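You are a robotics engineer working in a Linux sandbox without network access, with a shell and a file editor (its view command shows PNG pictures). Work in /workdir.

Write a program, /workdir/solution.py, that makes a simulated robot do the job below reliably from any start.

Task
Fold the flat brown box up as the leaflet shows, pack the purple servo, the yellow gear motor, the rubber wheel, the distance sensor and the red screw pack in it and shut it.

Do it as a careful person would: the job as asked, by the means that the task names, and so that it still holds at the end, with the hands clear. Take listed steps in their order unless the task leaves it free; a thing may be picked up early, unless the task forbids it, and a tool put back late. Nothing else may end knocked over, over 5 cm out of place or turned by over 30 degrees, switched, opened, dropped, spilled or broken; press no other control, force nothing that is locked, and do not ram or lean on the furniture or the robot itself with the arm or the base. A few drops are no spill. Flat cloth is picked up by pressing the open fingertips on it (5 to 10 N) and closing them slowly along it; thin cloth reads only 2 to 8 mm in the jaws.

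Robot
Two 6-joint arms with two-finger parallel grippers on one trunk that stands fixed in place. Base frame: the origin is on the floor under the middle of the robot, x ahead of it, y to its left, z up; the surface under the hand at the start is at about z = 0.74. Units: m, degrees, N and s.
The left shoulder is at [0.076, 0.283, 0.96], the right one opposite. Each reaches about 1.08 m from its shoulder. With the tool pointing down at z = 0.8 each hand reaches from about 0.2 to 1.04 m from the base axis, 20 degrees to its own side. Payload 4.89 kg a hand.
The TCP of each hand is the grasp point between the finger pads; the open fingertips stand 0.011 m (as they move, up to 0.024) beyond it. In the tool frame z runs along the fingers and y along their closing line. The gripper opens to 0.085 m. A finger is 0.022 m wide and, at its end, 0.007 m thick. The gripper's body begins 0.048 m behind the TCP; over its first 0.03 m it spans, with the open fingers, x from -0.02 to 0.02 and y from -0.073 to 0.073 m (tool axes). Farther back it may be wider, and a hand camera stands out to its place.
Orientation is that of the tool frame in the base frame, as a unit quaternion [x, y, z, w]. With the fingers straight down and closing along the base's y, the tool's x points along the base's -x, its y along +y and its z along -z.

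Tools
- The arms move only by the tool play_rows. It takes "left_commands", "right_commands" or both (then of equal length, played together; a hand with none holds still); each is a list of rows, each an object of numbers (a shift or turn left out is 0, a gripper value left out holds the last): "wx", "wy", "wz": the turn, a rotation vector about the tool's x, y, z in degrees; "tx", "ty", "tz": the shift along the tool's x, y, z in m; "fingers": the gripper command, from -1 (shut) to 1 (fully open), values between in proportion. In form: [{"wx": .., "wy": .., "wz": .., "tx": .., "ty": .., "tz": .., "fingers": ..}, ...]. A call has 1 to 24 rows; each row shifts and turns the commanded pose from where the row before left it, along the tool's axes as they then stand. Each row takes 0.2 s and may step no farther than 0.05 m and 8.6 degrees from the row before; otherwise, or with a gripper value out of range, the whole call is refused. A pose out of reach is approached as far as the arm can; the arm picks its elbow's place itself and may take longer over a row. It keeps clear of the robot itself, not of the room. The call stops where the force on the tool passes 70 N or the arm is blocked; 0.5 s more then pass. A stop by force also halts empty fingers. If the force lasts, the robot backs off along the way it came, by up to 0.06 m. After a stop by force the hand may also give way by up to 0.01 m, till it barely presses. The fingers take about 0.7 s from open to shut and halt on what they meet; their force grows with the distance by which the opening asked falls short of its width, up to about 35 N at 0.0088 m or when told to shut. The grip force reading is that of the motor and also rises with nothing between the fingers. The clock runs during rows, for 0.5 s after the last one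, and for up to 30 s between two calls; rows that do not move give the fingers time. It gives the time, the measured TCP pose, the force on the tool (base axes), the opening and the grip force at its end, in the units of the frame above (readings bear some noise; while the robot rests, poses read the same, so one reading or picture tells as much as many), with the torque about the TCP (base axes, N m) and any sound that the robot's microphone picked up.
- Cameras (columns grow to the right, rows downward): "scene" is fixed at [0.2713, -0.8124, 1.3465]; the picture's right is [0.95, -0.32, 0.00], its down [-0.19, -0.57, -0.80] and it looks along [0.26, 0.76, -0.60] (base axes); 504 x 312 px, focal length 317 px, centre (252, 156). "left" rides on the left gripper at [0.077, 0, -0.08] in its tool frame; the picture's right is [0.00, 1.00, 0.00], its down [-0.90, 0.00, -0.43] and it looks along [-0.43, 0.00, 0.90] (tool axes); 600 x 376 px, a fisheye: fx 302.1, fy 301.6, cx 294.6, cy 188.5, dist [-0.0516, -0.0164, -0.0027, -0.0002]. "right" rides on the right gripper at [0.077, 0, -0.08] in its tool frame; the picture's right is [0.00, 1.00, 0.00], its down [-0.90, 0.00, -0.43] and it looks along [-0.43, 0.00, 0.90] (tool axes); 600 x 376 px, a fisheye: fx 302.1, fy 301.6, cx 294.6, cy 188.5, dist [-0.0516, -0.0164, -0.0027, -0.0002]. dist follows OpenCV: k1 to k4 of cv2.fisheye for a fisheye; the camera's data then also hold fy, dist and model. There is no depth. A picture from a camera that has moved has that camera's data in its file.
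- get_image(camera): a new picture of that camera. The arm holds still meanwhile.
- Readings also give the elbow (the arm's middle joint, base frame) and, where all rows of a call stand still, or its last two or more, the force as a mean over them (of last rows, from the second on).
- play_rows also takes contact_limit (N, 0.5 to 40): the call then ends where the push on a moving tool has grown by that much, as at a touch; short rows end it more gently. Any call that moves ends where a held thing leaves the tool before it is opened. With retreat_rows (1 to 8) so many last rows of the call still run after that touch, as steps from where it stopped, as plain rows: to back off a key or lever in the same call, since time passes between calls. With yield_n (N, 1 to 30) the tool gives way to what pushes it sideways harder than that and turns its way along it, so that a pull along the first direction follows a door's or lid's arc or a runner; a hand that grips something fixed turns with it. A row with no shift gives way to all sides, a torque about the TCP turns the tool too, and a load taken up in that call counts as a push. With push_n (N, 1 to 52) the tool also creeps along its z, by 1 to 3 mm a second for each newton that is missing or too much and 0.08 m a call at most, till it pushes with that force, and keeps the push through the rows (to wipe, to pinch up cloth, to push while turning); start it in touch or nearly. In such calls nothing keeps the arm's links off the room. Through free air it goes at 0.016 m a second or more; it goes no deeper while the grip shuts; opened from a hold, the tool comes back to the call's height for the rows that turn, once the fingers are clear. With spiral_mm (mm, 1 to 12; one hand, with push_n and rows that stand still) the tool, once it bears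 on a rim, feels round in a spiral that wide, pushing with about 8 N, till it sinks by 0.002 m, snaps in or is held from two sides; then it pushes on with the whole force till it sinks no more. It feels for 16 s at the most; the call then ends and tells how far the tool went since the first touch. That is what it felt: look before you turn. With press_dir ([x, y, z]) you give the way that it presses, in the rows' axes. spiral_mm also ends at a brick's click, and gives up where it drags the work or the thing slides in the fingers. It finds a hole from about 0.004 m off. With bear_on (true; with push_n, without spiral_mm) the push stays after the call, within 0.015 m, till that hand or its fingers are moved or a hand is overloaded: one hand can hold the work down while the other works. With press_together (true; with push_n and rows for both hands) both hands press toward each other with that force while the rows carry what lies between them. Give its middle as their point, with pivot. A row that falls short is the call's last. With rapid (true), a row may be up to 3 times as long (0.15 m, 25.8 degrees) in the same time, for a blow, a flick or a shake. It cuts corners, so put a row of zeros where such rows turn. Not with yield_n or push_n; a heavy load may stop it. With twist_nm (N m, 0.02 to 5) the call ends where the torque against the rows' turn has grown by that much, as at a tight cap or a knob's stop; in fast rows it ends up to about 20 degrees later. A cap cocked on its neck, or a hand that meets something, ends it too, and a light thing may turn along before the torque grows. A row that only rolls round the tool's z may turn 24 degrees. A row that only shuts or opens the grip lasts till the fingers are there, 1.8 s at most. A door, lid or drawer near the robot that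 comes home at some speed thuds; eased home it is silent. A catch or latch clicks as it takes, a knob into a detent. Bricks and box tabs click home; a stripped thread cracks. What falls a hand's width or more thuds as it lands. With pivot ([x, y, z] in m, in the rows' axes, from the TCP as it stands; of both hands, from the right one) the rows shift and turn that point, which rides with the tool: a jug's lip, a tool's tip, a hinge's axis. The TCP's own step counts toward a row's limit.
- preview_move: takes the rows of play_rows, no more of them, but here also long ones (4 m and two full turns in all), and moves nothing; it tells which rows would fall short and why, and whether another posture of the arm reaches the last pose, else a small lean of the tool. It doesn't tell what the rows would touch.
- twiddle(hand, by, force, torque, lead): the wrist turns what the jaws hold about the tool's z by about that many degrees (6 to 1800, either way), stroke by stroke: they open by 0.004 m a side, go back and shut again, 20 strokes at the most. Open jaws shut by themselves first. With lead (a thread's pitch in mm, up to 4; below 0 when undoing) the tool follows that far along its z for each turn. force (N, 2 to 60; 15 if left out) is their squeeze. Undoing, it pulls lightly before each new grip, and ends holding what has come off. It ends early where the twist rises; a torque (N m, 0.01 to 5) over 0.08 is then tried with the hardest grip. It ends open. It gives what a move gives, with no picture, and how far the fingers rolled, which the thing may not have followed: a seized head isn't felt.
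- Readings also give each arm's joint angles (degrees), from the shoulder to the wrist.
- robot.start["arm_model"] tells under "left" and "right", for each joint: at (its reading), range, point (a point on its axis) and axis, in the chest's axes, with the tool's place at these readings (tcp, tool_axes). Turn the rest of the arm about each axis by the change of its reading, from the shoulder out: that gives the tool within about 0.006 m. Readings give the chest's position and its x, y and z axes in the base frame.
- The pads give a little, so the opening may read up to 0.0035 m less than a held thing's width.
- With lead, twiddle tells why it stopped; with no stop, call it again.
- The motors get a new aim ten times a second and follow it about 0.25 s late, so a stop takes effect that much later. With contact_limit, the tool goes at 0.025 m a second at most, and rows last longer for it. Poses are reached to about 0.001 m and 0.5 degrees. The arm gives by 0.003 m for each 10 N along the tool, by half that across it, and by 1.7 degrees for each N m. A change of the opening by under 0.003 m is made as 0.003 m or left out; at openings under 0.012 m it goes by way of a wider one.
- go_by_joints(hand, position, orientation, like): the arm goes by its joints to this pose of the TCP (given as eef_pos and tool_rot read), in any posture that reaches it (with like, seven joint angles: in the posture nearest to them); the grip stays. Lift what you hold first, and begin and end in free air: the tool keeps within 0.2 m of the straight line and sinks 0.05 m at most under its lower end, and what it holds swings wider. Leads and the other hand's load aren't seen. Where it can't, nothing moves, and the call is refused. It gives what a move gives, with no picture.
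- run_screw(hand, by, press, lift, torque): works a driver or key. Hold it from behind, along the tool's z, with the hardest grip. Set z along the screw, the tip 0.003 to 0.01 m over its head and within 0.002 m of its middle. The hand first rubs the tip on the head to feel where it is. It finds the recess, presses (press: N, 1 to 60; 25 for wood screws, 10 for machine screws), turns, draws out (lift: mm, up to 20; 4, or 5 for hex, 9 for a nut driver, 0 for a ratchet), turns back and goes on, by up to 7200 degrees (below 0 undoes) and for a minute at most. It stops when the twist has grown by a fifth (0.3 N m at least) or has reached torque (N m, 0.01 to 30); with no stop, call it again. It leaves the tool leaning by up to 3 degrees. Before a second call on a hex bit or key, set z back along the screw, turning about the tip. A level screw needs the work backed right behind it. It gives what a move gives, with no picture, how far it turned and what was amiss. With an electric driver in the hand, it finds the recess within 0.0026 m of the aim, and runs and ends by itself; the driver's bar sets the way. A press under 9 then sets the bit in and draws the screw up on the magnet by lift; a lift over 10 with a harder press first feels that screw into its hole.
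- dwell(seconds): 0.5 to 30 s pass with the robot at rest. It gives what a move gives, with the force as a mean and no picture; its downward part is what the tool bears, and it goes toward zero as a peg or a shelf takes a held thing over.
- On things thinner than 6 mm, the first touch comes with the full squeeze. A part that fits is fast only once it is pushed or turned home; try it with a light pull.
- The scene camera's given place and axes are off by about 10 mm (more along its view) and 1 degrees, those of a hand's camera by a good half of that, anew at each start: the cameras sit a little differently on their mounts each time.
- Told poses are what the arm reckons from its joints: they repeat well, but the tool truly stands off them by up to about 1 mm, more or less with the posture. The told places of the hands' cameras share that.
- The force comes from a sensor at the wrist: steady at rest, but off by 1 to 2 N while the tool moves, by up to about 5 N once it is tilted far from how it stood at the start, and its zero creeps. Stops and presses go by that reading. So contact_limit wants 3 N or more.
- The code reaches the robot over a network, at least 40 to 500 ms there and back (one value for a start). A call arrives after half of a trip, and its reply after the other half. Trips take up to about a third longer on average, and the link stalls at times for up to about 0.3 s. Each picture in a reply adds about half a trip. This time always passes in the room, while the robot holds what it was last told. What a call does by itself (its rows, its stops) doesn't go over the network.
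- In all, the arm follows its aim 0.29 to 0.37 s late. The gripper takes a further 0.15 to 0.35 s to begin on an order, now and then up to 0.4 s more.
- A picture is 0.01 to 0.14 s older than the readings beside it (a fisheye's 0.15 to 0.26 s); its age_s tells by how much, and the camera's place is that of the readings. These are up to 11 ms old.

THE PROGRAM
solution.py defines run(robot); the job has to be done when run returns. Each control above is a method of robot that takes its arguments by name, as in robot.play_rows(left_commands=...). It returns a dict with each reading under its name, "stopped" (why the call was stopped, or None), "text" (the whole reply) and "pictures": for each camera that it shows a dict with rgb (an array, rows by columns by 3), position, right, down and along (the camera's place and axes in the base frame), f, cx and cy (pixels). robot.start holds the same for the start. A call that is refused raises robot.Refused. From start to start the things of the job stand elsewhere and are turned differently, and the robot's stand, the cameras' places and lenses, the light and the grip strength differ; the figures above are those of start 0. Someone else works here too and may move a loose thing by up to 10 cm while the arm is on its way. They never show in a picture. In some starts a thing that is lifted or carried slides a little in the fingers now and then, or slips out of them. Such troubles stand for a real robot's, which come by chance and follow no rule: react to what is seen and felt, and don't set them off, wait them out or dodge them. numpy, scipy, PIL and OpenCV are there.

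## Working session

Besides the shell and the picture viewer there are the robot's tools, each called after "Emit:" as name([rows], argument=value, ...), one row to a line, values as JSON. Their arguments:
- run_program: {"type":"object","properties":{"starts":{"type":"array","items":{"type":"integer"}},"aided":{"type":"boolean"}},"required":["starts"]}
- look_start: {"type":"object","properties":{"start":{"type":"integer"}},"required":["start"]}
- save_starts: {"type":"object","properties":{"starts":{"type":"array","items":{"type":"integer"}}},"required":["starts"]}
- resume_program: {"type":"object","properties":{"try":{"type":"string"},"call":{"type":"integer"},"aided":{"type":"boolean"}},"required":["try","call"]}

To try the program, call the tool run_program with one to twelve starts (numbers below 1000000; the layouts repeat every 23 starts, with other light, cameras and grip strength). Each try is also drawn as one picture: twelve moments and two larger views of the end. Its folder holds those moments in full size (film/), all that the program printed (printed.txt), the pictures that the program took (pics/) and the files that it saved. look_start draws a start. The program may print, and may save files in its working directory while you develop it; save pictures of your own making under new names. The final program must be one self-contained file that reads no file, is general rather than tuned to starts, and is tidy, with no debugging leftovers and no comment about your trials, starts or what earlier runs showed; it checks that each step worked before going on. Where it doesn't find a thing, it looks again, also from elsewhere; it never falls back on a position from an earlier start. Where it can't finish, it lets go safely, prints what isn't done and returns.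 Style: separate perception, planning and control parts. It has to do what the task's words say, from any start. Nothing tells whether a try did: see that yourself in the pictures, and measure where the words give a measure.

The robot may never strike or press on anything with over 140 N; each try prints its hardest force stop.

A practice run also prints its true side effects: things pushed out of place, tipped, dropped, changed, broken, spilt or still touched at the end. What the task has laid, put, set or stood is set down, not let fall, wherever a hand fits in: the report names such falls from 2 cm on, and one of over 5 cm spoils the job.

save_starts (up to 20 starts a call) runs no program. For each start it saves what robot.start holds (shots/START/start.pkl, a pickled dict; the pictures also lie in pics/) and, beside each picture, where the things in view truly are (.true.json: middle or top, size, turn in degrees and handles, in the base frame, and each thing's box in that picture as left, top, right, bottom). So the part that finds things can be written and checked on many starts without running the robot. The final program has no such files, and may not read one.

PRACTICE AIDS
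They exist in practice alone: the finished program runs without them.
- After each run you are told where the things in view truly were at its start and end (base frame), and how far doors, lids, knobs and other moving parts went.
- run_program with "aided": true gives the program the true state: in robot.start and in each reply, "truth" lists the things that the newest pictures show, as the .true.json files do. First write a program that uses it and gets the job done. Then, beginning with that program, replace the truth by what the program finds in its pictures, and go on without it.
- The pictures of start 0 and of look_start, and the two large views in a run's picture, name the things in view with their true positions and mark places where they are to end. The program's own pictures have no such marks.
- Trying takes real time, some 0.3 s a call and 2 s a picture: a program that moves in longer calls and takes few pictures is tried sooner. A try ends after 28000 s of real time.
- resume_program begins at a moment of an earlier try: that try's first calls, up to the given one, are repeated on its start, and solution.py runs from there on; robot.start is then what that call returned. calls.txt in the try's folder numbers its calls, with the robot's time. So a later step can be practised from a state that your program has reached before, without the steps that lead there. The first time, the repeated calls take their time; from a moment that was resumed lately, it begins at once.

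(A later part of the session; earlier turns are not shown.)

```bash
cd /workdir/dev; cat src/s6_control.py src/s7_job.py
```

```text
# ------------------------------------------------------------------- control

GIVE = 0.42         # how far a fingertip lags behind its aim, for each newton against it


def tip_pose(reading, hand):
    R = Rotation.from_quat(reading[hand + "_tool_rot"]).as_matrix()
    return Pose(np.array(reading[hand + "_eef_pos"]) * 1000 + TIP * R[:, 2], R)


def rows_between(start, end, step):
    a, b = (pose.p - TIP * pose.R[:, 2] for pose in (start, end))
    twist = Rotation.from_matrix(start.R.T @ end.R).as_rotvec()
    count = math.ceil(max(length(b - a) / step, math.degrees(length(twist)) / 8.0) - 0.02)
    rows, R = [], start.R
    for _ in range(count):
        values = [*(R.T @ (b - a) / count / 1000), *np.degrees(twist / count)]
        rows.append({key: float(v) for key, v in zip(("tx", "ty", "tz", "wx", "wy", "wz"), values)})
        R = R @ cv2.Rodrigues(twist / count)[0]
    return rows


def jaw_command(gap):
    return float(np.clip(2 * gap / MAX_GAP - 1, -1, 1))


class Hands:
    """Moves the hands by rows. It keeps each hand's aim, and its trail since it was last in free air."""

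    def __init__(self, robot):
        self.robot = robot
        self.reading = robot.start
        self.aim = {hand: self.pose(hand) for hand in HANDS}
        self.trail = {hand: [] for hand in HANDS}

    def pose(self, hand):
        return tip_pose(self.reading, hand)

    def force(self, hand):
        return np.array(self.reading[hand + "_force"])

    def gap(self, hand):
        return max(self.reading[hand + "_finger_gap"] * 1000, 0.0)

    def play(self, hand, rows, **options):
        """Tells whether all rows ran."""
        for first in range(0, len(rows), 24):
            try:
                self.reading = self.robot.play_rows(**{hand + "_commands": rows[first:first + 24]}, **options)
            except self.robot.Refused as refusal:
                raise Trouble(f"the {hand} arm refused a move: {refusal}") from None
            if self.reading["stopped"]:
                return False
        return True

    def follow(self, hand, poses, step, limit=None, gap=None):
        """Passes through the poses, by at most a step in each row; tells whether it got to the last."""
        rows = [row for a, b in itertools.pairwise([self.aim[hand], *poses]) for row in rows_between(a, b, step)]
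        if gap is not None and abs(gap - self.gap(hand)) > 2:
            rows += [{} for _ in range(3 - len(rows))]
            for row, opening in zip(rows, np.linspace(self.gap(hand), gap, len(rows) + 1)[1:]):
                row["fingers"] = jaw_command(opening)
        done = not rows or self.play(hand, rows + [{}], **({"contact_limit": limit} if limit else {}))
        self.aim[hand] = poses[-1] if done and poses else self.pose(hand)
        return done

    def travel(self, hand, poses, step=40.0):
        """Moves through free air."""
        done = self.follow(hand, poses, step)
        self.aim[hand], self.trail[hand] = self.pose(hand), []
        if not done or length(self.aim[hand].p - poses[-1].p) > 8:
            raise Trouble(f"the {hand} hand did not arrive")

    def trace(self, hand, poses, step=8.0, limit=35):
        """Moves in touch with the work."""
        self.trail[hand] += [self.aim[hand], *poses]
        if not self.follow(hand, poses, step, limit) or length(self.pose(hand).p - poses[-1].p) > 20:
            raise Trouble(f"the {hand} hand is blocked")

    def squeeze_along(self, hand, pose, gap):
        """Moves while the jaws close. Card that gives way between them ends a call, so it goes on after that."""
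        self.trail[hand] += [self.aim[hand], pose]
        for _ in range(3):
            self.follow(hand, [pose], 6.0, 40, gap)
            if length(self.pose(hand).p - pose.p) < 6:
                return
        raise Trouble(f"the {hand} hand is blocked")

    def descend(self, hand, pose):
        """Comes down to a pose, feeling its way over the last part."""
        above = raised(pose, max(pose.p[2] + 12, TABLE + 62))
        self.trail[hand] += [self.aim[hand], above]
        if not self.follow(hand, [above], 30.0):
            raise Trouble(f"the {hand} hand is blocked")
        self.trace(hand, [pose], limit=8)

    def shift(self, hand, by, step, limit=None):
        return self.follow(hand, [Pose(self.aim[hand].p + by, self.aim[hand].R)], step, limit)

    def rise(self, hand, height=HOVER):
        """Lifts the hand off its work."""
        if self.force(hand)[2] > 12:
            self.shift(hand, 25 * Z, 12.0)
            self.aim[hand] = self.pose(hand)
        self.travel(hand, [raised(self.aim[hand], TABLE + height)], 25.0)

    def back_out(self, hand):
        """Goes back along the trail, from its first pose that is near the hand."""
        if self.trail[hand]:
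            apart = length(stacked(self.trail[hand]).p - self.pose(hand).p)
            here = np.argmax(apart < apart.min() + 5)
            self.aim[hand] = Pose(self.pose(hand).p - GIVE * self.force(hand), self.pose(hand).R)
            self.follow(hand, self.trail[hand][:here][::-1], 12.0, 40)
            self.aim[hand] = self.pose(hand)
        self.rise(hand)

    def set_gap(self, hand, gap):
        """Opens or shuts the jaws; tells the opening that they come to."""
        self.play(hand, [{"fingers": jaw_command(gap)}])
        return self.gap(hand)

    def bear_down(self, hand, force):
        """Presses straight down and keeps that push while the other hand works."""
        self.play(hand, [{}] * 10, push_n=force, press_dir=(self.pose(hand).R.T @ -Z).tolist(), bear_on=True)
        self.aim[hand] = self.pose(hand)
        if self.force(hand)[2] < 0.6 * force:
            raise Trouble(f"the {hand} hand finds nothing to hold down")

    def scrape(self, hand):
        """Sets the fingertips on the table; past the table's edge they stay level with its top."""
        before = self.force(hand)[2]
        self.shift(hand, (SCRAPE - 2.5) * Z, 1.0)
        if self.force(hand)[2] - before < 1.5:
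            self.shift(hand, -SCRAPE * Z, 2.0)

    def lever(self, hand, arc):
        """Presses against a free edge and carries it along an arc; tells whether it still bears on it."""
        inward = unit((arc[-1].p - arc[0].p) * (X + Y))
        before = self.force(hand)
        self.shift(hand, (arc[0].p - self.aim[hand].p) * (X + Y), 3.0)
        missing = np.clip(PRELOAD - GIVE * (before - self.force(hand)) @ inward, -3, 4)
        self.trace(hand, [Pose(p + missing * inward, R) for p, R in [self.aim[hand], *arc[1:]]], 20.0, None)
        return length(self.force(hand) - before * (X + Y)) > 2
# ------------------------------------------------------------------- the job

TRIES = 4
HOLD_FORCE = 45
LOCKED_WALL = 12.0  # most that the front wall measures across once its tabs are home


class Job:
    """The steps of the job, each tried again until it is seen to have worked."""

    def __init__(self, robot):
        chest = np.array(robot.start["chest position"]) * 1000
        arms = {hand: Arm(robot.start["arm_model"][hand], chest, side) for hand, side in zip(HANDS, (1, -1))}
        self.scene = Scene()
        self.eyes = Eyes(robot, arms, self.scene)
        self.planner = Planner(arms, self.scene)
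        self.hands = Hands(robot)

    # Moves that all steps share

    def go(self, targets, step=40.0):
        poses = {hand: self.hands.aim[hand] for hand in HANDS}
        gaps = {hand: self.hands.gap(hand) for hand in HANDS}
        for hand, way in self.planner.arrange(poses, gaps, targets):
            self.hands.travel(hand, way, step)

    def legs(self, stroke):
        return [[self.scene.box.frame.pose(pose) for pose in leg] for leg in stroke.legs]

    def ready(self, strokes):
        """Brings each hand over its stroke, the others aside; tells whether the box is still where it was."""
        before = self.scene.box.frame
        self.go({**PARK, **{hand: raised(self.legs(stroke)[0][0], TABLE + HOVER) for hand, stroke in strokes.items()}})
        for hand, stroke in strokes.items():
            if abs(self.hands.gap(hand) - stroke.gap) > 2:
                self.hands.set_gap(hand, stroke.gap)
        self.eyes.watch_box()
        return before.apart(self.scene.box.frame, 200) < 12

    def let_go(self):
        """Frees both hands from whatever they are doing, the working one before the one that holds."""
        for hand in sorted(HANDS, key=lambda hand: self.hands.force(hand)[2]):
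            if self.hands.trail[hand] and 3 < self.hands.gap(hand) < 70:
                self.hands.set_gap(hand, self.hands.gap(hand) + 15)
            self.hands.back_out(hand)

    def persist(self, step):
        """Runs a step until it reports success, looking afresh after any trouble."""
        reason = "it did not hold"
        for attempt in range(TRIES):
            try:
                if step(attempt):
                    return
            except Trouble as trouble:
                reason = str(trouble)
                self.let_go()
                self.look_round()
        raise Trouble(reason)

    # Finding things

    def look_from(self, poses):
        """Takes pictures from those of the poses that a hand can get to."""
        views = []
        for targets in poses:
            try:
                self.go(targets)
            except Trouble:
                continue
            views += self.eyes.views(targets)
        return views

    def survey(self):
        for hand in HANDS:
            self.hands.travel(hand, [raised(self.hands.aim[hand], TABLE + 330)])
            self.hands.set_gap(hand, 0)
        views = self.eyes.views(["scene"])
        for poses in overviews():
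            views += self.look_from(poses)
            if self.eyes.find_blank(views) and self.eyes.find_leaflet(views):
                break
        if self.scene.box is None:
            raise Trouble("the flat box is not to be seen")
        views += self.look_from(self.planner.close_views())
        self.eyes.calibrate(views)
        self.eyes.find_table(views)
        self.eyes.find_parts(views)

    def look_round(self, names=PARTS):
        """Looks for the box and the parts anew, from high up and then from elsewhere."""
        views = self.eyes.views(["scene"])
        for poses in overviews():
            views += self.look_from(poses)
            self.eyes.find_box(views)
            if self.eyes.find_parts(views) >= set(names):
                break

    # Folding

    def plan(self, task):
        """Brings the hands to a task, after dragging the box elsewhere if it is cramped where it is."""
        for _ in range(TRIES):
            cost, hand, stroke, aid = self.planner.pair(task, self.scene.box)
            drag = self.planner.relocation(task, cost)
            if drag:
                self.drag(*drag)
            elif hand is None:
                raise Trouble("the arms have no room for it")
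            elif self.ready({hand: stroke, other(hand): aid}):
                return hand, stroke, aid
        raise Trouble("the box does not stay in place")

    def drag(self, hand, stroke, shift):
        if self.ready({hand: stroke}):
            (entry,), way = self.legs(stroke)
            self.hands.descend(hand, entry)
            if self.hands.set_gap(hand, 0) < 1:
                raise Trouble("the wall is not in the jaws")
            self.hands.trace(hand, way, limit=15)
            self.scene.box = Box(self.scene.box.frame.moved(*shift), self.scene.box.angles)
            self.hands.set_gap(hand, stroke.gap)
            self.hands.rise(hand)
            self.eyes.watch_box()

    def fold(self, make_task, work):
        """One hand holds the card down while the other works; a retry folds a little farther."""
        def step(attempt):
            task = make_task(5 * attempt)
            hand, stroke, aid = self.plan(task)
            self.hands.descend(other(hand), self.legs(aid)[0][0])
            self.hands.bear_down(other(hand), HOLD_FORCE)
            self.hands.descend(hand, self.legs(stroke)[0][0])
            work(hand, self.legs(stroke), task)
            self.hands.rise(hand)
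            self.hands.rise(other(hand))
            return self.check(task)

        self.persist(step)

    def check(self, task):
        self.eyes.watch_box({name: usual for name, (_, usual) in task.outcome.items()})
        return all(self.scene.box.angles[name] >= least for name, (least, _) in task.outcome.items())

    def push(self, hand, legs, _task):
        for leg in legs[1:]:
            self.hands.trace(hand, leg, 10.0, None)

    def lift_edge(self, hand, entry, arc):
        """An edge that slips off the fingertip stays a little raised, so the next pass gets under it."""
        for _ in range(TRIES):
            self.hands.trace(hand, entry, limit=8)
            self.hands.scrape(hand)
            if self.hands.lever(hand, arc):
                return
            self.hands.travel(hand, [raised(entry[0], arc[-1].p[2])], 20.0)
        raise Trouble("the edge slips off the fingertip")

    def crease(self, hand, legs, task):
        entry, arc = legs[:2]
        if all(self.scene.box.angles[name] < 25 for name in task.outcome):
            self.lift_edge(hand, entry, arc)
        else:
            self.hands.trace(hand, entry[:1] + arc[1:])
        self.push(hand, legs[1:], task)

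    def lock(self, hand, legs, _task):
        for pose, (_, _, gap, _) in zip(legs[1], STRADDLE[1:]):
            self.hands.squeeze_along(hand, pose, gap)
        across = self.hands.set_gap(hand, 0)
        self.hands.set_gap(hand, 30)
        if not 6 < across < LOCKED_WALL:
            raise Trouble("the inner wall did not go home")
        self.scene.box = self.scene.box.folded({name: 90.0 for name in PANELS if name.endswith(
            ("side", "front ear", "front wall", "wall top", "inner wall"))})

    def fold_sides(self):
        def side(name):
            return lambda more: crease_task(name, 53.5, 42, 172 + more, (76, 82), (0, 25, -25, 55, -55))

        for name in sorted(("far side", "near side"), key=lambda n: self.planner.pair(side(n)(0), self.scene.box)[0]):
            self.fold(side(name), self.crease)

    def fold_ears(self):
        for name in ("far front ear", "near front ear", "far back ear", "near back ear"):
            self.fold(lambda more: ear_task(name, self.scene.box.angles[PANELS[name].parent], 145 + more), self.push)

    def fold_front(self):
        self.fold(lambda _: curl_task(), self.crease)
        self.fold(lambda more: crease_task("front wall", 55, 41, 92 + more, (35, 48), clear=42), self.crease)
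        self.fold(lambda _: lock_task(), self.lock)

    def fold_back(self):
        for name in ("far wing", "near wing"):
            self.fold(lambda more: crease_task(name, 43.5, 33, 176 + more, (84, 91), (0, 20, 40)), self.crease)
        self.fold(lambda more: crease_task("flap", 45.3, 34, 102 + more, (40, 51)), self.crease)
        self.fold(lambda _: lid_task(), self.push)
        self.fold(lambda _: back_wall_task(), self.push)

    # Packing

    def pick(self, name):
        """Takes a part; tells the hand, the grasp and where in the box the part is to go."""
        for _ in range(TRIES):
            if name not in self.scene.parts:
                raise Trouble(f"the {name} is not to be seen")
            frame = self.scene.parts[name]
            _, hand, grasp, slot = self.planner.transfer(name, self.scene.box)
            if hand is None:
                raise Trouble(f"no hand has room to take the {name}")
            self.go({**PARK, hand: raised(frame.pose(grasp.legs[0][0]), TABLE + HOVER)})
            self.hands.set_gap(hand, grasp.gap)
            self.eyes.watch_part(name, hand)
            if name in self.scene.parts and frame.apart(self.scene.parts[name], 30) < 15:
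                self.hands.descend(hand, self.scene.parts[name].pose(grasp.legs[0][0]))
                if self.hands.set_gap(hand, 0) < 8:
                    raise Trouble(f"the {name} is not in the jaws")
                del self.scene.parts[name]
                return hand, grasp, slot
        raise Trouble(f"the {name} does not stay in place")

    def place(self, name, hand, grasp, slot):
        width = self.hands.gap(hand)
        self.hands.rise(hand, CARRY)
        frame = self.scene.box.frame.moved(*slot)
        target = frame.pose(grasp.legs[0][0])
        self.go({hand: raised(target, TABLE + CARRY)}, 25.0)
        if self.hands.gap(hand) < width / 2:
            raise Trouble(f"the {name} slipped out")
        self.hands.trail[hand] = [self.hands.aim[hand], target]
        if self.hands.follow(hand, [raised(target, target.p[2] + 5)], 4.0, 6):
            self.hands.shift(hand, -6.5 * Z, 1.2, 5)
        self.hands.set_gap(hand, self.hands.gap(hand) + 9)
        self.scene.parts[name] = frame
        self.hands.rise(hand)
        self.eyes.watch_part(name, hand)

    def pack(self, name):
        def step(_):
            if not self.scene.is_packed(name):
                self.place(name, *self.pick(name))
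            return self.scene.is_packed(name)

        self.persist(step)

    # Shutting

    def shut(self):
        def step(_):
            task = shut_task()
            hand, stroke, aid = self.plan(task)
            for mover, legs in ((other(hand), self.legs(aid)), (hand, self.legs(stroke))):
                self.hands.descend(mover, legs[0][0])
                self.hands.trace(mover, legs[1], limit=25)
            self.hands.trace(other(hand), self.legs(aid)[2])
            self.eyes.watch_box({"back wall": 90, "lid": 59})
            (_, over, enter, seat), (_, _, _, tuck, leave) = self.legs(stroke), self.legs(aid)
            self.hands.trace(hand, over[-1:])
            self.hands.trace(other(hand), tuck, 5.0, 25)
            self.hands.trace(hand, enter, 3.0, 25)
            self.hands.trace(other(hand), leave)
            self.hands.trace(hand, seat, 3.0, 25)
            self.hands.shift(hand, 15 * Z, 4.0)
            for mover in HANDS:
                self.hands.rise(mover)
            self.scene.box = self.scene.box.folded({"flap": 90.0})
            return self.check(task)

        self.persist(step)

    def run(self):
        steps = [("find the things", self.survey), ("fold the sides", self.fold_sides),
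                 ("fold the ears", self.fold_ears), ("lock the front wall", self.fold_front),
                 ("fold the wings, the flap and the back wall", self.fold_back),
                 *((f"pack the {name}", functools.partial(self.pack, name)) for name in PARTS),
                 ("shut the lid", self.shut)]
        for done, (_, step) in enumerate(steps):
            try:
                step()
            except Trouble as trouble:
                print(f"Not done, as {trouble}: " + "; ".join(label for label, _ in steps[done:]))
                break
        else:
            print("The box is folded, packed and shut.")
        try:
            self.let_go()
            self.go(PARK)
        except Trouble as trouble:
            print(f"The hands are not parked, as {trouble}.")


def run(robot):
    Job(robot).run()
```

```bash
cd /workdir/dev; cat src/s2_arm.py; cat mk2.sh; ls; cat stub.py trace.py prior.py; ls m_*.py
```

```text
# ------------------------------------------------------------------ the arms

TIP = 24.0          # closed fingertips beyond the TCP
MAX_GAP = 85.0
PAD = 11.0          # half a finger's width
NAIL = 6.35         # a fingertip's thickness
KNUCKLE = 13.0      # a finger's thickness above its tip

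# The robot's body as spheres. Links: how many, radius, and the room that the robot keeps round them.
LINK_SPHERES = {"base": (3, 60, 26), "shoulder": (3, 60, 26), "upper arm": (8, 50, 26), "elbow": (3, 55, 20),
                "forearm": (9, 38, 20), "wrist 1": (4, 40, 20), "wrist 2": (3, 40, 20), "wrist 3": (5, 40, 14)}
# Hand: tool x, tool y, height above the fingertips, radius, and its share in a jaw's travel.
HAND_SPHERES = np.array(
    [(0, 0, 103, 36, 0), (-33, 0, 130, 24, 0), (50, 0, 125, 18, 0), (80, 16, 120, 19, 0), (80, -16, 120, 19, 0)]
    + [(0, s * y, height, radius, s * share) for s in (1, -1) for y, height, radius, share in
       ((45, 92, 20, 0.2), (28, 70, 19, 0.6), (13, 50, 14, 1), (1, 32, 12, 1), (1, 12, 12, 1))])
LINK_OF = np.array([name for name, (count, _, _) in LINK_SPHERES.items() for _ in range(count)]
                   + ["finger" if height < 60 else "hand" for height in HAND_SPHERES[:, 2]])
RADIUS = np.array([r for count, r, _ in LINK_SPHERES.values() for _ in range(count)] + list(HAND_SPHERES[:, 3]))
PADDED = RADIUS + [LINK_SPHERES[name][2] if name in LINK_SPHERES else 5 for name in LINK_OF]
FINGERS = LINK_OF == "finger"
OWN_PAIRS = np.nonzero(
    np.outer(np.isin(LINK_OF, ["base", "shoulder", "upper arm"]),
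             np.isin(LINK_OF, ["wrist 1", "wrist 2", "wrist 3", "hand", "finger"]))
    | np.outer(LINK_OF == "forearm", LINK_OF == "hand"))


def shortening(gap):
    """How far the fingertips draw back as the jaws open."""
    return 57.0 - math.sqrt(57.0**2 - (gap / 2 - 5.5)**2)


def room_between(first, second):
    """The clearance between each of the first and each of the second postures of the two arms."""
    a, b = (np.float32(centres.reshape(-1, 3) - TABLE * Z) for centres in (first, second))
    squared = np.sum(a * a, 1)[:, None] + np.sum(b * b, 1) - 2 * a @ b.T
    apart = np.sqrt(np.maximum(squared, 0)).reshape(len(first), len(PADDED), len(second), len(PADDED))
    return ((apart - np.float32(PADDED)).min(3) - PADDED[:, None]).min(1)


class Arm:
    """Kinematics of one arm in its elbow-up posture."""

    def __init__(self, model, chest, side):
        point = np.array(model["point"]) * 1000 + chest
        self.side = side
        self.base = point[0]
        self.upper = length(np.cross(point[3] - point[1], model["axis"][1]))
        self.fore = length(point[4] - point[3])
        self.offset = abs((point[5] - point[0]) @ np.array(model["axis"][1]))
        self.wrist = length(np.cross(point[6] - point[5], model["axis"][6]))
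        self.tool = abs((point[5] - chest - np.array(model["tcp"]) * 1000) @ np.array(model["axis"][6])) + TIP
        self.range = np.delete(np.array(model["range"]), 2, axis=0)

    def wrist_axes(self, p, along):
        """The wrist's centre, the shoulder's pan, the level axis of the arm's plane and the axis of wrist 2."""
        centre = p - self.tool * along
        d = centre - self.base
        radius = np.maximum(np.hypot(d[..., 0], d[..., 1]), self.offset + 1)
        pan = np.arctan2(d[..., 1], d[..., 0]) + self.side * np.arcsin(self.offset / radius)
        out = np.stack([np.cos(pan), np.sin(pan), 0 * pan], -1)
        return centre, pan, out, unit(np.cross(along, np.cross(Z, out)))

    def roll(self, p, R):
        w = self.wrist_axes(p, R[..., 2])[3]
        return self.side * np.arctan2(-np.sum(w * R[..., 1], -1), -np.sum(w * R[..., 0], -1))

    def body(self, p, R, gap):
        """For arrays of poses: the spheres' centres, and how far the arm is from its limits and from itself."""
        along = R[..., 2]
        centre, pan, out, w = self.wrist_axes(p, along)
        n = -self.side * np.cross(Z, out)
        knee = centre - self.wrist * w
        r, z = np.sum((knee - self.base) * out, -1), (knee - self.base)[..., 2]
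        span = np.hypot(r, z)
        bend = np.arccos(np.clip((span**2 - self.upper**2 - self.fore**2) / (2 * self.upper * self.fore), -1, 1))
        lift = np.arctan2(r, z) - np.arctan2(self.fore * np.sin(bend), self.upper + self.fore * np.cos(bend))
        pitch = lift + bend + np.pi / 2 - np.arctan2(np.sum(w * out, -1), w[..., 2])
        swing = np.arccos(np.clip(np.sum(along * n, -1), -1, 1))
        joints = np.degrees(np.stack([-self.side * pan, lift, bend, pitch, swing, self.roll(p, R)], -1))

        base = self.base + 0 * out
        upper = self.upper * (np.sin(lift)[..., None] * out + np.cos(lift)[..., None] * Z)
        elbow, end = base + upper + 7 * n, knee + (7 - self.offset) * n
        rods = [(base - 100 * Z, base + 20 * Z), (base + 38 * n, base + 158 * n),
                (base + 138 * n + 0.12 * upper, base + 138 * n + 0.9 * upper), (elbow + 20 * n, elbow + 140 * n),
                (elbow + 0.1 * (end - elbow), elbow + 0.92 * (end - elbow)), (end - 25 * n, end + 90 * n),
                (knee - 10 * w, knee + 70 * w), (centre - 20 * along, centre + 115 * along)]
        links = [np.linspace(a, b, count, axis=-2) for (a, b), (count, _, _) in zip(rods, LINK_SPHERES.values())]
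        x, y, height, _, share = HAND_SPHERES.T
        hand = np.column_stack([x, y + share * gap / 2, -height - np.abs(share) * shortening(gap)])
        centres = np.concatenate(links + [p[..., None, :] + hand @ np.swapaxes(R, -1, -2)], -2)

        i, j = OWN_PAIRS
        own = (length(centres[..., i, :] - centres[..., j, :]) - PADDED[i] - PADDED[j]).min(-1)
        travel = np.minimum(joints - self.range[:, 0], self.range[:, 1] - joints).min(-1)
        return centres, np.minimum(np.minimum(own, 4 * (travel - 3)), self.upper + self.fore - span - 5)

    def between(self, start, end):
        """Poses on a straight line, with the last joint turning the way that its range allows."""
        first, last = (math.degrees(self.roll(*pose)) for pose in (start, end))
        count = math.ceil(max(2, abs(last - first) / 16, length(end.p - start.p) / 40))
        poses = []
        for s in np.linspace(0, 1, count + 1)[1:]:
            p, along = start.p + s * (end.p - start.p), unit(start.R[:, 2] + s * (end.R[:, 2] - start.R[:, 2]))
            x = turn(along, -self.side * (first + s * (last - first))) @ -self.wrist_axes(p, along)[3]
            poses.append(Pose(p, np.column_stack([x, np.cross(along, x), along])))
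        return poses


# usage: mk2.sh main.py   (dev build with recorder)
cd /workdir/dev; touch src/s3_perception.py; cat src/s1*.py src/s2*.py src/s3*.py src/s4*.py src/s5*.py src/s6*.py src/s7*.py model0.py stub.py prior_t.py trace.py $1 > ../solution.py; python3 -m py_compile ../solution.py
allmock.sh
ang.py
base0.py
base1.py
body0.py
caps0.py
ctl.py
dbg1.py
e1.py
e10.py
e11.py
e12.py
e13.py
e14.py
e15.py
e16.py
e17.py
e18.py
e19.py
e2.py
e20.py
e21.py
e22.py
e23.py
e3.py
e4.py
e5.py
e6.py
e7.py
e8.py
e9.py
exp.py
feas.py
fitc.py
it.py
kin.py
last.sh
lay.py
lid0.py
m_truth.py
m_x.py
mk.sh
mk2.sh
mock.py
model0.py
mont.py
p0_head.py
prior.py
prior_t.py
src
stub.py
trace.py
vis0.py
# dev: truth-fed eyes
def short(n):
    n = n[15:].replace('left', 'far').replace('right', 'near').replace('lid wing', 'wing').replace('lid flap', 'flap')
    return n
def leaflet_block(F):
    return Block(F.point([0, -96.5 + 67.4, 132.5]), F.R @ turn(X, 63), np.array([210, 148.5, 2.]))
def truth_frame(T):
    P, Q = [], []
    for n, t in T.items():
        if n == 'flat brown box': P.append((0, 0)); Q.append(t['centre'][:2])
        if short(n) in ('far side', 'near side', 'front wall', 'back wall'): P.append(PANELS[short(n)].hinge); Q.append(t['pivot'][:2])
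    if 'flat brown box' not in T: return None
    yaw = T['flat brown box']['yaw']; P = np.array(P, float); Q = np.array(Q) * 1000
    f = lambda x: np.r_[(P @ turn(Z, x[2])[:2, :2].T + x[:2] - Q).ravel(), wrap(x[2] + 180 - yaw)]
    x = least_squares(f, [*Q[0], yaw - 180]).x
    return Frame(x[0], x[1], wrap(x[2]))
def truth_angles(T):
    A = {short(n): t['now'] for n, t in T.items() if n.startswith('flat') and 'now' in t}
    f, l, F = T.get('flat brown box lid flap'), T.get('flat brown box lid'), truth_frame(T)
    if f and F and f.get('seen', 0) > (l or {}).get('seen', -1):
        w = T.get('flat brown box back wall'); fresh = w and w.get('seen', 0) >= f.get('seen', 0) - 3
        def res(x):
            B = Box(F).folded({'back wall': x[0], 'lid': x[1]})
            return np.r_[B.points('flap', [0, -302.7, 1.5]) - np.array(f['pivot']) * 1000, (1 if fresh else .01) * (x[0] - A.get('back wall', 0))]
        A['back wall'], A['lid'] = least_squares(res, [A.get('back wall', 0), 30]).x
    return A
def truth_part(t): return Frame(t['centre'][0] * 1000, t['centre'][1] * 1000, t['yaw'], t['foot_top_z'][0] * 1000 - TABLE)
class TruthEyes:
    def __init__(s, robot, arms, scene): s.robot = robot; s.scene = scene; s.T = {}
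    def views(s, cams):
        for c in cams:
            r = s.robot.get_image(camera=c); s.T.update({t['name']: t for t in r['truth']})
        return []
    def find_box(s, v=None):
        s.scene.box = Box(truth_frame(s.T), {**(s.scene.box.angles if s.scene.box else dict.fromkeys(PANELS, 0.)), **truth_angles(s.T)}); return True
    find_blank = find_box
    def find_leaflet(s, v):
        t = s.T.get('box leaflet')
        if t: s.scene.leaflet = leaflet_block(truth_part(t))
        return bool(t)
    def calibrate(s, v): pass
    def find_table(s, v):
        from scipy.spatial import Delaunay
        b = s.scene.box; P = [b.points(n, rim(n))[:, :2] for n in PANELS] + [np.array([t['centre'][:2]]) * 1000 for n, t in s.T.items() if n in PARTS or n == 'box leaflet']
        D = Delaunay(np.concatenate(P)); s.scene.on_table = lambda p: D.find_simplex(p[:, :2]) >= 0
    def find_parts(s, v):
        s.scene.parts.update({n: truth_part(s.T[n]) for n in PARTS if n in s.T}); return set(s.scene.parts)
    def watch_box(s, expected=None):
        s.views(('scene', 'left', 'right')); s.find_box()
    def watch_part(s, name, hand):
        s.views((hand,)); s.scene.parts[name] = truth_part(s.T[name])
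# dev: recording and logging
import pickle, time, traceback
np.set_printoptions(suppress=True, linewidth=200, precision=1)
def f0(v): return ','.join(f'{u:.0f}' for u in v)
def f1(v): return ','.join(f'{u:.1f}' for u in v)
def ab(n): return ''.join(w[0] for w in n.split())
class Recorder:
    def __init__(s, robot): s.r = robot; s.start = {'arm_model': ARM_MODEL, **robot.start}; s.Refused = robot.Refused; s.n = 0; s.log = []; s.label = ''; s.T = {}; s.t = 0; s.job = None
    def play_rows(s, **kw):
        s.n += 1; r = s.r.play_rows(**kw); s.t = r['t']
        h = 'left' if 'left_commands' in kw else 'right'; b = s.job.scene.box
        F = b.frame if b else Frame(0, 0, 0); x = [l[:260] for l in r['text'].split('\n') if not l.startswith(('t:', 'left', 'right', 'chest', 'stops so', 'truth'))]
        line = f"  {s.n} {h[0]} {len(kw[h + '_commands'])}r{'P' if 'push_n' in kw else ''} {f1(F.local(tip_pose(r, h).p))} F {f0(np.array(r[h + '_force']) @ F.R)} g{r[h + '_finger_gap'] * 1000:.1f} {' '.join(x)}"
        s.lines.append(line)
        if r["stopped"]: print(line[:60], r["stopped"][:70])
        return r
    def get_image(s, camera):
        s.n += 1; r = s.r.get_image(camera=camera); [t.update(seen=s.n) for t in r.get('truth', [])]; s.T.update({t['name']: t for t in r.get('truth', [])})
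        s.log.append(dict(n=s.n, camera=camera, label=s.label, reply={**r, 'pictures': {c: {k: v for k, v in p.items() if k != 'rgb'} for c, p in r['pictures'].items()}}))
        return r
    def note(s, text, loud=True):
        s.lines.append(text)
        if loud: print(text)
def wrap_method(cls, name, after):
    old = getattr(cls, name)
    def new(self, *a, **k):
        r = old(self, *a, **k); after(self, r, *a, **k); return r
    setattr(cls, name, new)
def instrument(R):
    def plan(job, r, task):
        R.label = ab(list(task.outcome)[-1]); h, st, aid = r; e = aid.legs[0][0]
        R.note(f" plan {R.label} {h[0]} at {f0(st.legs[0][0].p)} z{f1(st.legs[0][0].R[:, 2])} aid {f0(e.p[:2])} z{f1(e.R[:, 2])}", False)
    wrap_method(Job, 'plan', plan)
    def check(job, ok, task):
        b = job.scene.box; A = truth_angles(R.T); F = truth_frame(R.T)
        e = f" e{f1([*F.local(b.frame.origin)[:2], wrap(b.frame.angle - F.angle)])}" if F and Eyes is not TruthEyes else ''
        R.note(f"#{R.n} {R.t:.0f}s {'' if ok else 'BAD '}" + ' '.join(f"{ab(n)}={b.angles[n]:.0f}" + (f"/{A[n]:.0f}" if n in A and e else '') for n in task.outcome) + e + ('' if e else f" @{f0(b.frame.origin[:2])},{b.frame.angle:.1f}"))
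    wrap_method(Job, 'check', check)
    wrap_method(Job, 'drag', lambda job, r, hand, st, shift: R.note(f"#{R.n} drag {hand} {shift}"))
    def place(job, r, name, hand, grasp, slot):
        F = truth_frame(R.T) or job.scene.box.frame; t = R.T.get(name)
        R.note(f"#{R.n} {R.t:.0f}s {name.split()[-1]} {hand[0]} " + (f"off {f0(F.local(np.array(t['centre']) * 1000)[:2] - slot[:2])} z{t['foot_top_z'][0] * 1000 - TABLE:.0f} yaw {wrap(t['yaw'] - F.angle - slot[2]):.0f} tilt {t['tilt']}" if t else ''))
    wrap_method(Job, 'place', place)
    wrap_method(Hands, 'lever', lambda H, ok, *a: ok or R.note(f'#{R.n} slip'))
    old = Trouble.__init__
    Trouble.__init__ = lambda s, *a: (old(s, *a), R.note(f"#{R.n} TROUBLE {a[0]}"))[0]
def traced(robot, main):
    R = Recorder(robot); R.lines = []; instrument(R); R.job = job = Job(R); t0 = time.time()
    try: main(job, R)
    except Exception: print(traceback.format_exc()[-900:])
    finally:
        print(f'calls {R.n} sim {R.t:.0f}s real {time.time() - t0:.0f}s cpu {time.process_time():.0f}s')
        open('log.txt', 'w').write('\n'.join(R.lines)); pickle.dump(R.log, open('rec.pkl', 'wb'))
def init_truth(job, R):
    e = TruthEyes(R, None, job.scene); e.T.update(PRIOR); R.T.update(PRIOR); e.views(('scene', 'left', 'right')); e.find_box(); e.find_leaflet(0); e.find_table(0); e.find_parts(0)
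    if Eyes is TruthEyes: job.eyes = e
def show(job, R, h, tag='', keys=None, cam='scene'):
    R.get_image(camera=cam); A = truth_angles(R.T); F = job.scene.box.frame
    print(tag, f1(F.local(job.hands.pose(h).p)), 'F', f0(job.hands.force(h) @ F.R), f"g{job.hands.gap(h):.1f}/{job.hands.reading[h + '_grasp_force']:.0f}N", *[f'{ab(n)}={v:.0f}' for n, v in A.items() if not keys or ab(n) in keys.split()])
import pickle,sys,glob
T={}
for arg in sys.argv[1:]:
    run,_,hi=arg.partition(':'); d=sorted(glob.glob('/workdir/runs/'+run+'*'))[0]
    for e in pickle.load(open(d+'/rec.pkl','rb')):
        if e['n']<=int(hi or 99999): T.update({t['name']:t for t in e['reply'].get('truth',[])})
for t in T.values(): t.pop('seen',None)
open('/workdir/dev/prior_t.py','w').write('PRIOR = '+repr(T)+'\n'); print(len(T),'box leaflet' in T)
m_truth.py
m_x.py
```

```bash
cd /workdir/dev; cat m_x.py; echo ------; cat m_truth.py; echo -----; cat e20.py; echo ----; cat lid0.py; echo ----; cat e15.py; cat ../runs/034*/printed.txt | tail -40
```

```text
Eyes = TruthEyes
def main(job, R):
    init_truth(job, R); H = job.hands
    global TRIES; TRIES = 1
    def work(hand, legs, task):
        F = job.scene.box.frame
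        H.trace(hand, legs[1][:9], 10.0, None); show(job, R, hand, 'slid', 'bw l', 'right')
        for st in [(10, 62, 20, 50), (10, 62, 10, 50), (9, 62, 4, 50), (14, 60, 4, 50), (20, 56, 4, 48), (28, 52, 4, 45), (42, 46, 4, 45), (58, 42, 4, 45), (74, 39, 4, 45), (90, 37, 4, 45)]:
            p = behind_lid(*st); H.trace(hand, [F.pose(p)], 6.0, None); R.get_image(camera='left'); show(job, R, hand, f'{st} {f1(p.p[1:])}', 'bw l', 'right')
            if truth_angles(R.T)['lid'] > 80: break
        H.trace(hand, legs[2], 10.0, None)
    job.fold(lambda _: back_wall_task(), work)
def run(robot): traced(robot, main)
------
Eyes = TruthEyes
def run(robot): traced(robot, lambda job, R: job.run())
-----
CAM = 180
def lidpose(be, s_, r, lam, pre=0):
    A = be + s_
    E = np.array([0, -86.5 - 53.2 * cos(be) - r * cos(A) - (1.5 - pre) * sin(A), 1.5 + 53.2 * sin(be) + r * sin(A) - (1.5 - pre) * cos(A)])
    n = np.array([0, sin(A), cos(A)]); f = np.array([0, cos(lam), sin(lam)]); up = np.array([0, -sin(lam), cos(lam)])
    c = max((6.35 * f, 13 * f + 6.5 * up, -6.35 * f), key=lambda v: v @ n)
    return E - c, attitude(CAM, lam, 270)
def run(robot):
    s = Lab(robot, (432, -111.1), -8.0); K = ('bw', 'l', 'lf', 'llw', 'rlw'); h = 'right'
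    def go(*st, cam='scene', step=10):
        s.H.follow(h, [s.F.pose(*lidpose(*q)) for q in st], step=step, rest=2); s.show(h, str(st[-1])); s.pic(cam, '', K)
    s.path(h, [[0, -350, 25], [0, -292, 25]], attitude(CAM, 50, 270), step=15, rest=1, tag='in'); s.pic('scene', '', K)
    arc = lambda t: [0, -139.7 - 154 * cos(t), 154 * sin(t)]
    s.path(h, [arc(t) for t in np.linspace(12, 45, 5)], step=15, rest=1, tag='arc'); s.pic('scene', '', K)
    go((8, 50, 145, 50), (8, 63, 140, 50))
    go((8, 63, 60, 50))
    go((10, 62, 20, 50), (14, 58, 8, 48, 1))
    go((25, 50, 6, 44, 2), (40, 40, 3, 42, 1), (55, 30, 0, 40), (70, 0, -3, 35), (92, 0, -5, 30), step=8)
    s.H.follow(h, [s.F.pose(*lidpose(*q)) for q in ((60, 0, -3, 35), (30, 10, 0, 40))], step=15); s.path(h, [[0, -200, 40]], step=20); s.pic('scene', 'free', K)
    s.free('left'); s.go('left', [0, 120, 50], attitude(90, 45, 90), top=110); s.refit()
    s.path('left', [[0, 97, 36]], step=8, rest=1, tag='stop')
    go((33, 25, 3, 42), (55, 20, 0, 40), (70, 20, 3, 35), (91, 25, 8, 30)); s.show('left')
    go((91, 35, 18, 20), (91, 50, 24, 10), step=5); s.show('left')
    go((90, 62, 30, 10), (89, 66, 60, 10)); s.show('left')
    s.path('left', [[0, 140, 40], [0, 150, 84]], step=15); s.path('left', [[0, 135, 84]], attitude(90, 8, 90), rest=1); s.pic('scene', 'B off', K); s.show(h)
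    G = np.array([0, 61, 123.6])
    T = lambda f: G + 45 * np.array([0, -cos(155 + f), sin(155 + f)]) + [0, 10, -20]
    s.path('left', [T(f) for f in (51, 63, 75, 87, 98)], step=5, rest=2, tag='tuck'); s.pic('scene', 'tuck', K); s.show(h)
    go((89, 72, 60, 10), (89, 79, 60, 10), step=3); s.show('left')
    s.path('left', [[0, 110, 70], [0, 170, 120]], step=15, rest=1); s.pic('scene', 'B off', K)
    go((89, 86, 60, 10), (89, 91, 60, 10), step=3)
    s.path(h, [s.aim(h) + Z * 15], step=3, rest=2, tag='off'); s.pic('scene', '', K)
    s.path(h, [s.aim(h) + Z * 100], step=20, rest=2, tag='off'); s.pic('scene', '', K)
    robot.dwell(seconds=20); s.pic('scene', '', K)
----
CAM = 180
def lidpose(be, s_, r, lam, pre=0):
    A = be + s_
    E = np.array([0, -86.5 - 53.2 * cos(be) - r * cos(A) - (1.5 - pre) * sin(A), 1.5 + 53.2 * sin(be) + r * sin(A) - (1.5 - pre) * cos(A)])
    n = np.array([0, sin(A), cos(A)]); f = np.array([0, cos(lam), sin(lam)]); up = np.array([0, -sin(lam), cos(lam)])
    c = max((6.35 * f, 13 * f + 6.5 * up, -6.35 * f), key=lambda v: v @ n)
    return E - c, attitude(CAM, lam, 270)
----
CAM = 0
def lidpose(be, s_, r, lam, pre=0):
    A = be + s_
    E = np.array([0, -86.5 - 53.2 * cos(be) - r * cos(A) - (1.5 - pre) * sin(A), 1.5 + 53.2 * sin(be) + r * sin(A) - (1.5 - pre) * cos(A)])
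    n = np.array([0, sin(A), cos(A)]); f = np.array([0, cos(lam), sin(lam)]); up = np.array([0, -sin(lam), cos(lam)])
    c = max((6.35 * f, 13 * f + 6.5 * up, -6.35 * f), key=lambda v: v @ n)
    return E - c, attitude(CAM, lam, 270)
def run(robot):
    s = Lab(robot, (434.8, -112.3), -8.9); h = 'right'; K = ('bw', 'l', 'lbe', 'rbe', 'lf', 'llw', 'rlw')
    global CAM; CAM = 180
    def go(*st, cam='scene', step=10):
        s.H.follow(h, [s.F.pose(*lidpose(*q)) for q in st], step=step, rest=2); s.show(h, str(st[-1])); s.pic(cam, '', K)
    s.go(h, [0, -335, 8], attitude(270), top=200)
    s.path(h, [[0, -312, 12], [0, -308, 40], [0, -290, 90], [0, -258, 120], [0, -220, 145]], step=15, rest=2, tag='up'); s.pic('scene', '', K)
    s.path(h, [[0, -340, 145]], step=20); s.pic('scene', 'free', K)
    s.go(h, [0, -335, 12], attitude(CAM, 42, 270), top=100)
    for pts in ([[0, -310, 12], [0, -285, 40], [0, -255, 80]], [[0, -225, 95], [0, -195, 75]], [[0, -175, 35], [0, -158, 7]]):
        s.path(h, pts, step=10, rest=2, tag='in'); s.pic('scene', '', K)
    go((12, 60, 8, 42, 1), (25, 50, 6, 42, 2), (40, 40, 3, 42, 1), step=6)
    go((55, 30, 0, 40), (70, 0, -3, 35), (91, 0, -5, 30))
    go((60, 0, -3, 35), (30, 10, 0, 40), step=15); s.path(h, [[0, -200, 40], [0, -300, 60]], step=20); s.pic('scene', 'free', K)
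in r 0.4,-292.2,24.9 F -0.2,-2.1,-0.8
    lf=56 l=16 llw=89
arc r 0.4,-248.5,108.2 F -0.8,-1.7,-1.4
    lf=51 l=38 llw=89
(8, 63, 140, 50) r 0.2,-189.4,125.8 F -1.0,-2.5,-1.3
    lf=50 l=57 rlw=88
(8, 63, 60, 50) r -0.3,-163.3,49.9 F -0.4,-2.5,-0.7
    l=61 bw=10 rlw=88
(14, 58, 8, 48, 1) r 0.8,-145.6,7.0 F -0.2,-4.5,0.1
    bw=9 l=65
(92, 0, -5, 30) r 1.0,-95.0,43.7 F -3.1,-4.6,22.4
    bw=88 l=37
   free l=33 bw=36 rlw=88
frame 433.3,-111.0,-7.7 3
stop l 0.1,97.0,36.1 F -1.6,4.1,0.6
(91, 25, 8, 30) r -0.1,-89.9,58.0 F -0.3,-3.6,-0.7
    bw=90 l=34 llw=89 ([0.433, -0.112], 172.0, 4)
 l 0.2,97.6,36.3 F -1.6,6.5,0.5
(91, 50, 24, 10) r 0.2,-81.3,69.8 F 0.3,-26.4,4.3
    bw=92 l=44 llw=89 ([0.435, -0.106], 172.0, 8)
 l 0.8,105.5,36.0 F -2.0,29.1,0.6
(89, 66, 60, 10) r 1.4,-67.3,82.1 F -0.2,-7.2,2.0 stopped in row 5 (right hand): the force on the tool passed 
    bw=91 l=43 llw=85 ([0.437, -0.096], 172.0, 12)
 l 2.5,117.8,35.3 F -1.8,9.6,0.7 stopped in row 5 (right hand): the force on the tool passed 
   B off l=42 bw=67 llw=85
 r 1.5,-66.1,81.8 F -0.3,-0.2,-0.2
tuck l 1.3,103.0,59.6 F -0.7,1.1,-0.3
   tuck l=43 bw=66 llw=85
 r 1.5,-66.1,81.8 F -0.4,-0.4,-0.1
(89, 79, 60, 10) r -0.1,-33.6,67.9 F -0.6,-0.1,0.7
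    l=44 bw=68 llw=85
 l 1.3,103.0,59.7 F -0.6,1.0,-0.3
   B off l=44 bw=68 llw=85 rlw=85
(89, 91, 60, 10) r -0.7,-20.0,57.2 F -0.2,-0.7,0.3
    bw=68 l=44 llw=85 rlw=85
off r -0.6,-20.1,72.8 F -0.2,-0.3,-0.1
    l=42 bw=66 llw=85 rlw=85
off r -0.6,-21.0,172.4 F -0.9,-0.1,-0.5
    lf=50 l=38 llw=85 rlw=85
    lf=50 l=38 llw=85 rlw=85
```

```bash
cd /workdir; cat runs/049*/printed.txt | tail -30; cat runs/028*/printed.txt | tail -40; ls runs/049*/ runs/049*/pics | head -60
```

```text
slid 0.1,-163.3,49.9 F 0,-2,-0 g0.0/28N l=61 bw=10
(10, 62, 20, 50) -149.9,15.2 0.9,-150.3,14.0 F -0,-3,-0 g0.0/28N l=61 bw=10
(10, 62, 10, 50) -146.8,5.6 0.3,-147.6,5.2 F 0,-3,-1 g0.0/28N l=61 bw=10
(9, 62, 4, 50) -145.1,-1.0 0.7,-147.8,4.2 F -4,-6,24 g0.0/28N l=60 bw=10
(14, 60, 4, 50) -144.0,3.7 0.7,-145.9,4.0 F -2,-6,6 g0.0/28N l=62 bw=10
(20, 56, 4, 48) -142.8,9.2 0.7,-144.2,7.2 F -1,-4,-4 g0.0/28N l=62 bw=13
(28, 52, 4, 45) -140.2,16.4 0.7,-143.2,13.3 F -1,-11,-8 g0.0/28N l=72 bw=14
(42, 46, 4, 45) -132.3,27.3 1.3,-137.7,24.9 F 0,-17,-5 g0.0/28N l=89 bw=15
  38 r 22r 1.7,-130.1,37.0 F -1,-3,-0 g0.0 stopped in row 4  stopped in row 4 (right hand): the force on the tool passed its limit 
#38 TROUBLE the right hand is blocked
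#51 TROUBLE the right hand is blocked
Traceback (most recent call last):
  File "solution.py", line 1254, in traced
    try: main(job, R)
         ~~~~^^^^^^^^
  File "solution.py", line 1276, in main
    job.fold(lambda _: back_wall_task(), work)
    ~~~~~~~~^^^^^^^^^^^^^^^^^^^^^^^^^^^^^^^^^^
  File "solution.py", line 998, in fold
    self.persist(step)
    ~~~~~~~~~~~~^^^^^^
  File "solution.py", line 918, in persist
    raise Trouble(reason)
<run_path>.Trouble: the right hand is blocked

calls 51 sim 680s real 89s cpu 1s
up r -0.5,-220.4,144.8 F -0.1,-0.8,0.0
    lf=95 l=40 rlw=90 llw=92 rbe=86 lbe=86 ([0.436, -0.112], 171.0, 0)
   free lf=95 rbe=86 lbe=86 bw=3 l=9 rlw=90 ([0.436, -0.112], 171.0, 0)
in r -0.4,-255.2,79.3 F -0.4,-1.4,-1.3
    lf=95 l=24 rlw=90 llw=92 rbe=86 ([0.436, -0.113], 171.0, 0)
in r -0.3,-195.4,74.4 F -0.4,-2.1,0.2
    l=50 lf=94 rlw=90 llw=92 rbe=86 ([0.436, -0.112], 171.0, 0)
in r -0.1,-158.6,6.1 F -0.2,-1.9,-0.2
    bw=18 l=53 rbe=86 lbe=86 rlw=90 ([0.436, -0.113], 171.0, 0)
(40, 40, 3, 42, 1) r 0.1,-135.8,25.4 F 0.5,-5.4,-0.4
    bw=36 l=45 rbe=86 lbe=86 rlw=90
(91, 0, -5, 30) r 0.6,-96.1,37.4 F -0.1,-2.3,0.8
    bw=88 rbe=89 lbe=89 l=29 rlw=90
(30, 10, 0, 40) r 0.3,-140.1,13.4 F -0.2,-0.8,-0.6
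    bw=46 l=28 rbe=86 lbe=86 rlw=90
   free rbe=86 lbe=86 bw=35 l=25 lf=94
runs/049_start0/:
calls.txt
film
film.png
log.txt
pics
printed.txt
rec.pkl
solution.py

runs/049_start0/pics:
410_right.json
410_right.png
411_scene.json
411_scene.png
412_left.json
412_left.png
413_right.json
413_right.png
416_scene.json
416_scene.png
417_left.json
417_left.png
418_right.json
418_right.png
426_right.json
426_right.png
428_left.json
428_left.png
429_right.json
429_right.png
431_left.json
431_left.png
432_right.json
432_right.png
434_left.json
434_left.png
435_right.json
435_right.png
437_left.json
437_left.png
438_right.json
438_right.png
440_left.json
440_left.png
441_right.json
441_right.png
443_left.json
443_left.png
444_right.json
444_right.png
446_left.json
446_left.png
447_right.json
447_right.png
454_scene.json
454_scene.png
457_left.json
457_left.png
458_right.json
```

```bash
cd /workdir/dev; cat ang.py; python3 ang.py 044 0 130 | cut -c1-220 | tail -40; python3 ang.py 047 | cut -c1-220 | tail -8; cat ../runs/044*/printed.txt | head -30
```

```text
import pickle,sys,glob
d=sorted(glob.glob('/workdir/runs/'+sys.argv[1]+'*'))[0]; lo,hi=(map(int,sys.argv[2:4]) if len(sys.argv)>2 else (0,9999))
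A={};last={}
for e in pickle.load(open(d+'/rec.pkl','rb')):
    for t in e['reply'].get('truth',[]):
        if t['name'].startswith('flat') and 'now' in t: A[''.join(w[0] for w in t['name'][15:].replace('left','far').replace('right','near').split())]=round(t['now'])
    ch={k:v for k,v in A.items() if abs(v-last.get(k,0))>1}
    if ch and lo<=e['n']<=hi: print(e['n'],*[f'{k}={v}' for k,v in ch.items()],end='; ')
    last.update(ch)
print()
1 fs=82 ns=82 nfe=-35 nbe=-35 ffe=-33 fbe=-32; 19 ffe=76; 37 nfe=74; 55 fs=78 fbe=74; 73 ns=79 nbe=74; 95 fw=6 wt=66 iw=3; 117 fs=75 ns=75 fw=48 wt=54; 
1 iw=2 wt=54 fw=48 nfe=74 ffe=76 fs=75 fbe=74 ns=75 nbe=74; 22 iw=8 wt=95 fw=88 nfe=92 ffe=95 fs=91; 24 iw=24 wt=97 nfe=90 ffe=92; 26 iw=39; 28 iw=52 ffe=90; 30 iw=59; 32 iw=83 wt=83; 38 iw=98 wt=81 fw=90 fs=89; 39 ns=89
#21 176s ffe=76 @426,-110,-7.3
#39 208s nfe=74 @427,-110,-7.3
#57 242s fbe=74 @427,-110,-7.4
#75 278s nbe=74 @428,-111,-7.3
#97 315s fw=6 wt=66 @429,-111,-7.3
#119 351s fw=48 @430,-112,-7.3
0 True -0.5,89.6,57.6 F -2,5,1 g85.3/0N fs=75 fw=0 iw=2 wt=54 fw=47 ffe=76 ns=75 nfe=74
1 True -0.3,69.9,65.7 F -1,6,-0 g85.3/1N fs=74 fw=0 iw=2 wt=54 fw=64 ffe=81 ns=75 nfe=80
2 True -0.4,53.6,67.7 F -1,9,-0 g85.3/1N fs=74 fw=0 iw=2 wt=52 fw=87 ffe=98 ns=75 nfe=99
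3 True -0.5,66.6,60.2 F -1,6,2 g58.5/1N fs=76 fw=0 iw=2 wt=53 fw=87 ffe=98 ns=75 nfe=98
4 True -0.6,65.6,53.6 F -1,4,2 g52.4/1N fs=80 fw=0 iw=4 wt=65 fw=89 ffe=105 ns=75 nfe=105
5 True -0.2,65.9,49.2 F 0,3,3 g47.9/0N fs=85 fw=0 iw=8 wt=75 fw=90 ffe=109 ns=75 nfe=108
6 True -0.1,67.6,41.6 F -0,1,3 g43.2/1N fs=91 fw=0 iw=9 wt=93 fw=88 ffe=99 ns=75 nfe=97
7 True 0.1,69.7,34.6 F -1,-0,6 g38.4/3N fs=92 fw=0 iw=31 wt=90 fw=89 ffe=95 ns=75 nfe=90
  147 l 3r -0.1,74.2,28.5 F -0,1,-2 g29.6 stopped in row 3 ( stopped in row 3 (left hand): the held thing left the tool; the comman
8 False -0.1,74.2,28.5 F -0,1,-2 g29.6/4N fs=91 fw=0 iw=43 wt=97 fw=88 ffe=90 ns=75 nfe=90
9 True 0.7,78.7,23.3 F -2,-0,8 g20.4/8N fs=91 fw=0 iw=62 wt=98 fw=89 ffe=90 ns=75 nfe=90
10 True 0.8,78.8,23.2 F -2,-2,13 g20.4/19N fs=91 fw=0 iw=63 wt=97 fw=89 ffe=90 ns=75 nfe=90
20.1
shut 0.7,78.9,23.2 F -2,-1,16 g20.1/34N fs=91 fw=0 iw=65 wt=95 fw=89 ffe=90 ns=75 nfe=90
#161 397s BAD fw=49 @431,-112,-7.1
0 True -0.7,89.7,57.7 F -2,5,1 g85.3/0N fs=81 fw=0 iw=36 wt=67 fw=49 ffe=79 ns=82 nfe=80
1 True -0.8,69.6,66.0 F -2,6,1 g85.3/0N fs=81 fw=0 iw=34 wt=62 fw=65 ffe=84 ns=80 nfe=83
2 True -0.1,53.7,68.4 F -2,9,1 g85.3/0N fs=81 fw=0 iw=32 wt=51 fw=87 ffe=100 ns=80 nfe=99
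3 True 0.1,66.4,60.2 F -0,7,2 g58.8/1N fs=81 fw=0 iw=32 wt=49 fw=88 ffe=94 ns=81 nfe=92
4 True -0.1,64.7,53.7 F -1,6,-1 g54.1/1N fs=81 fw=0 iw=32 wt=49 fw=88 ffe=93 ns=81 nfe=93
5 True 0.4,65.6,48.3 F -0,4,0 g48.3/0N fs=81 fw=0 iw=41 wt=50 fw=88 ffe=93 ns=82 nfe=93
  185 l 3r 0.9,66.4,41.9 F -1,2,3 g43.5 stopped in row 3 (le stopped in row 3 (left hand): the held thing left the tool; the comman
6 False 0.9,66.4,41.9 F -1,2,3 g43.5/1N fs=81 fw=0 iw=56 wt=50 fw=90 ffe=94 ns=84 nfe=94
  187 l 3r 0.2,69.8,34.6 F -2,3,1 g38.4 stopped in row 3 (le stopped in row 3 (left hand): the held thing left the tool; the comman
```

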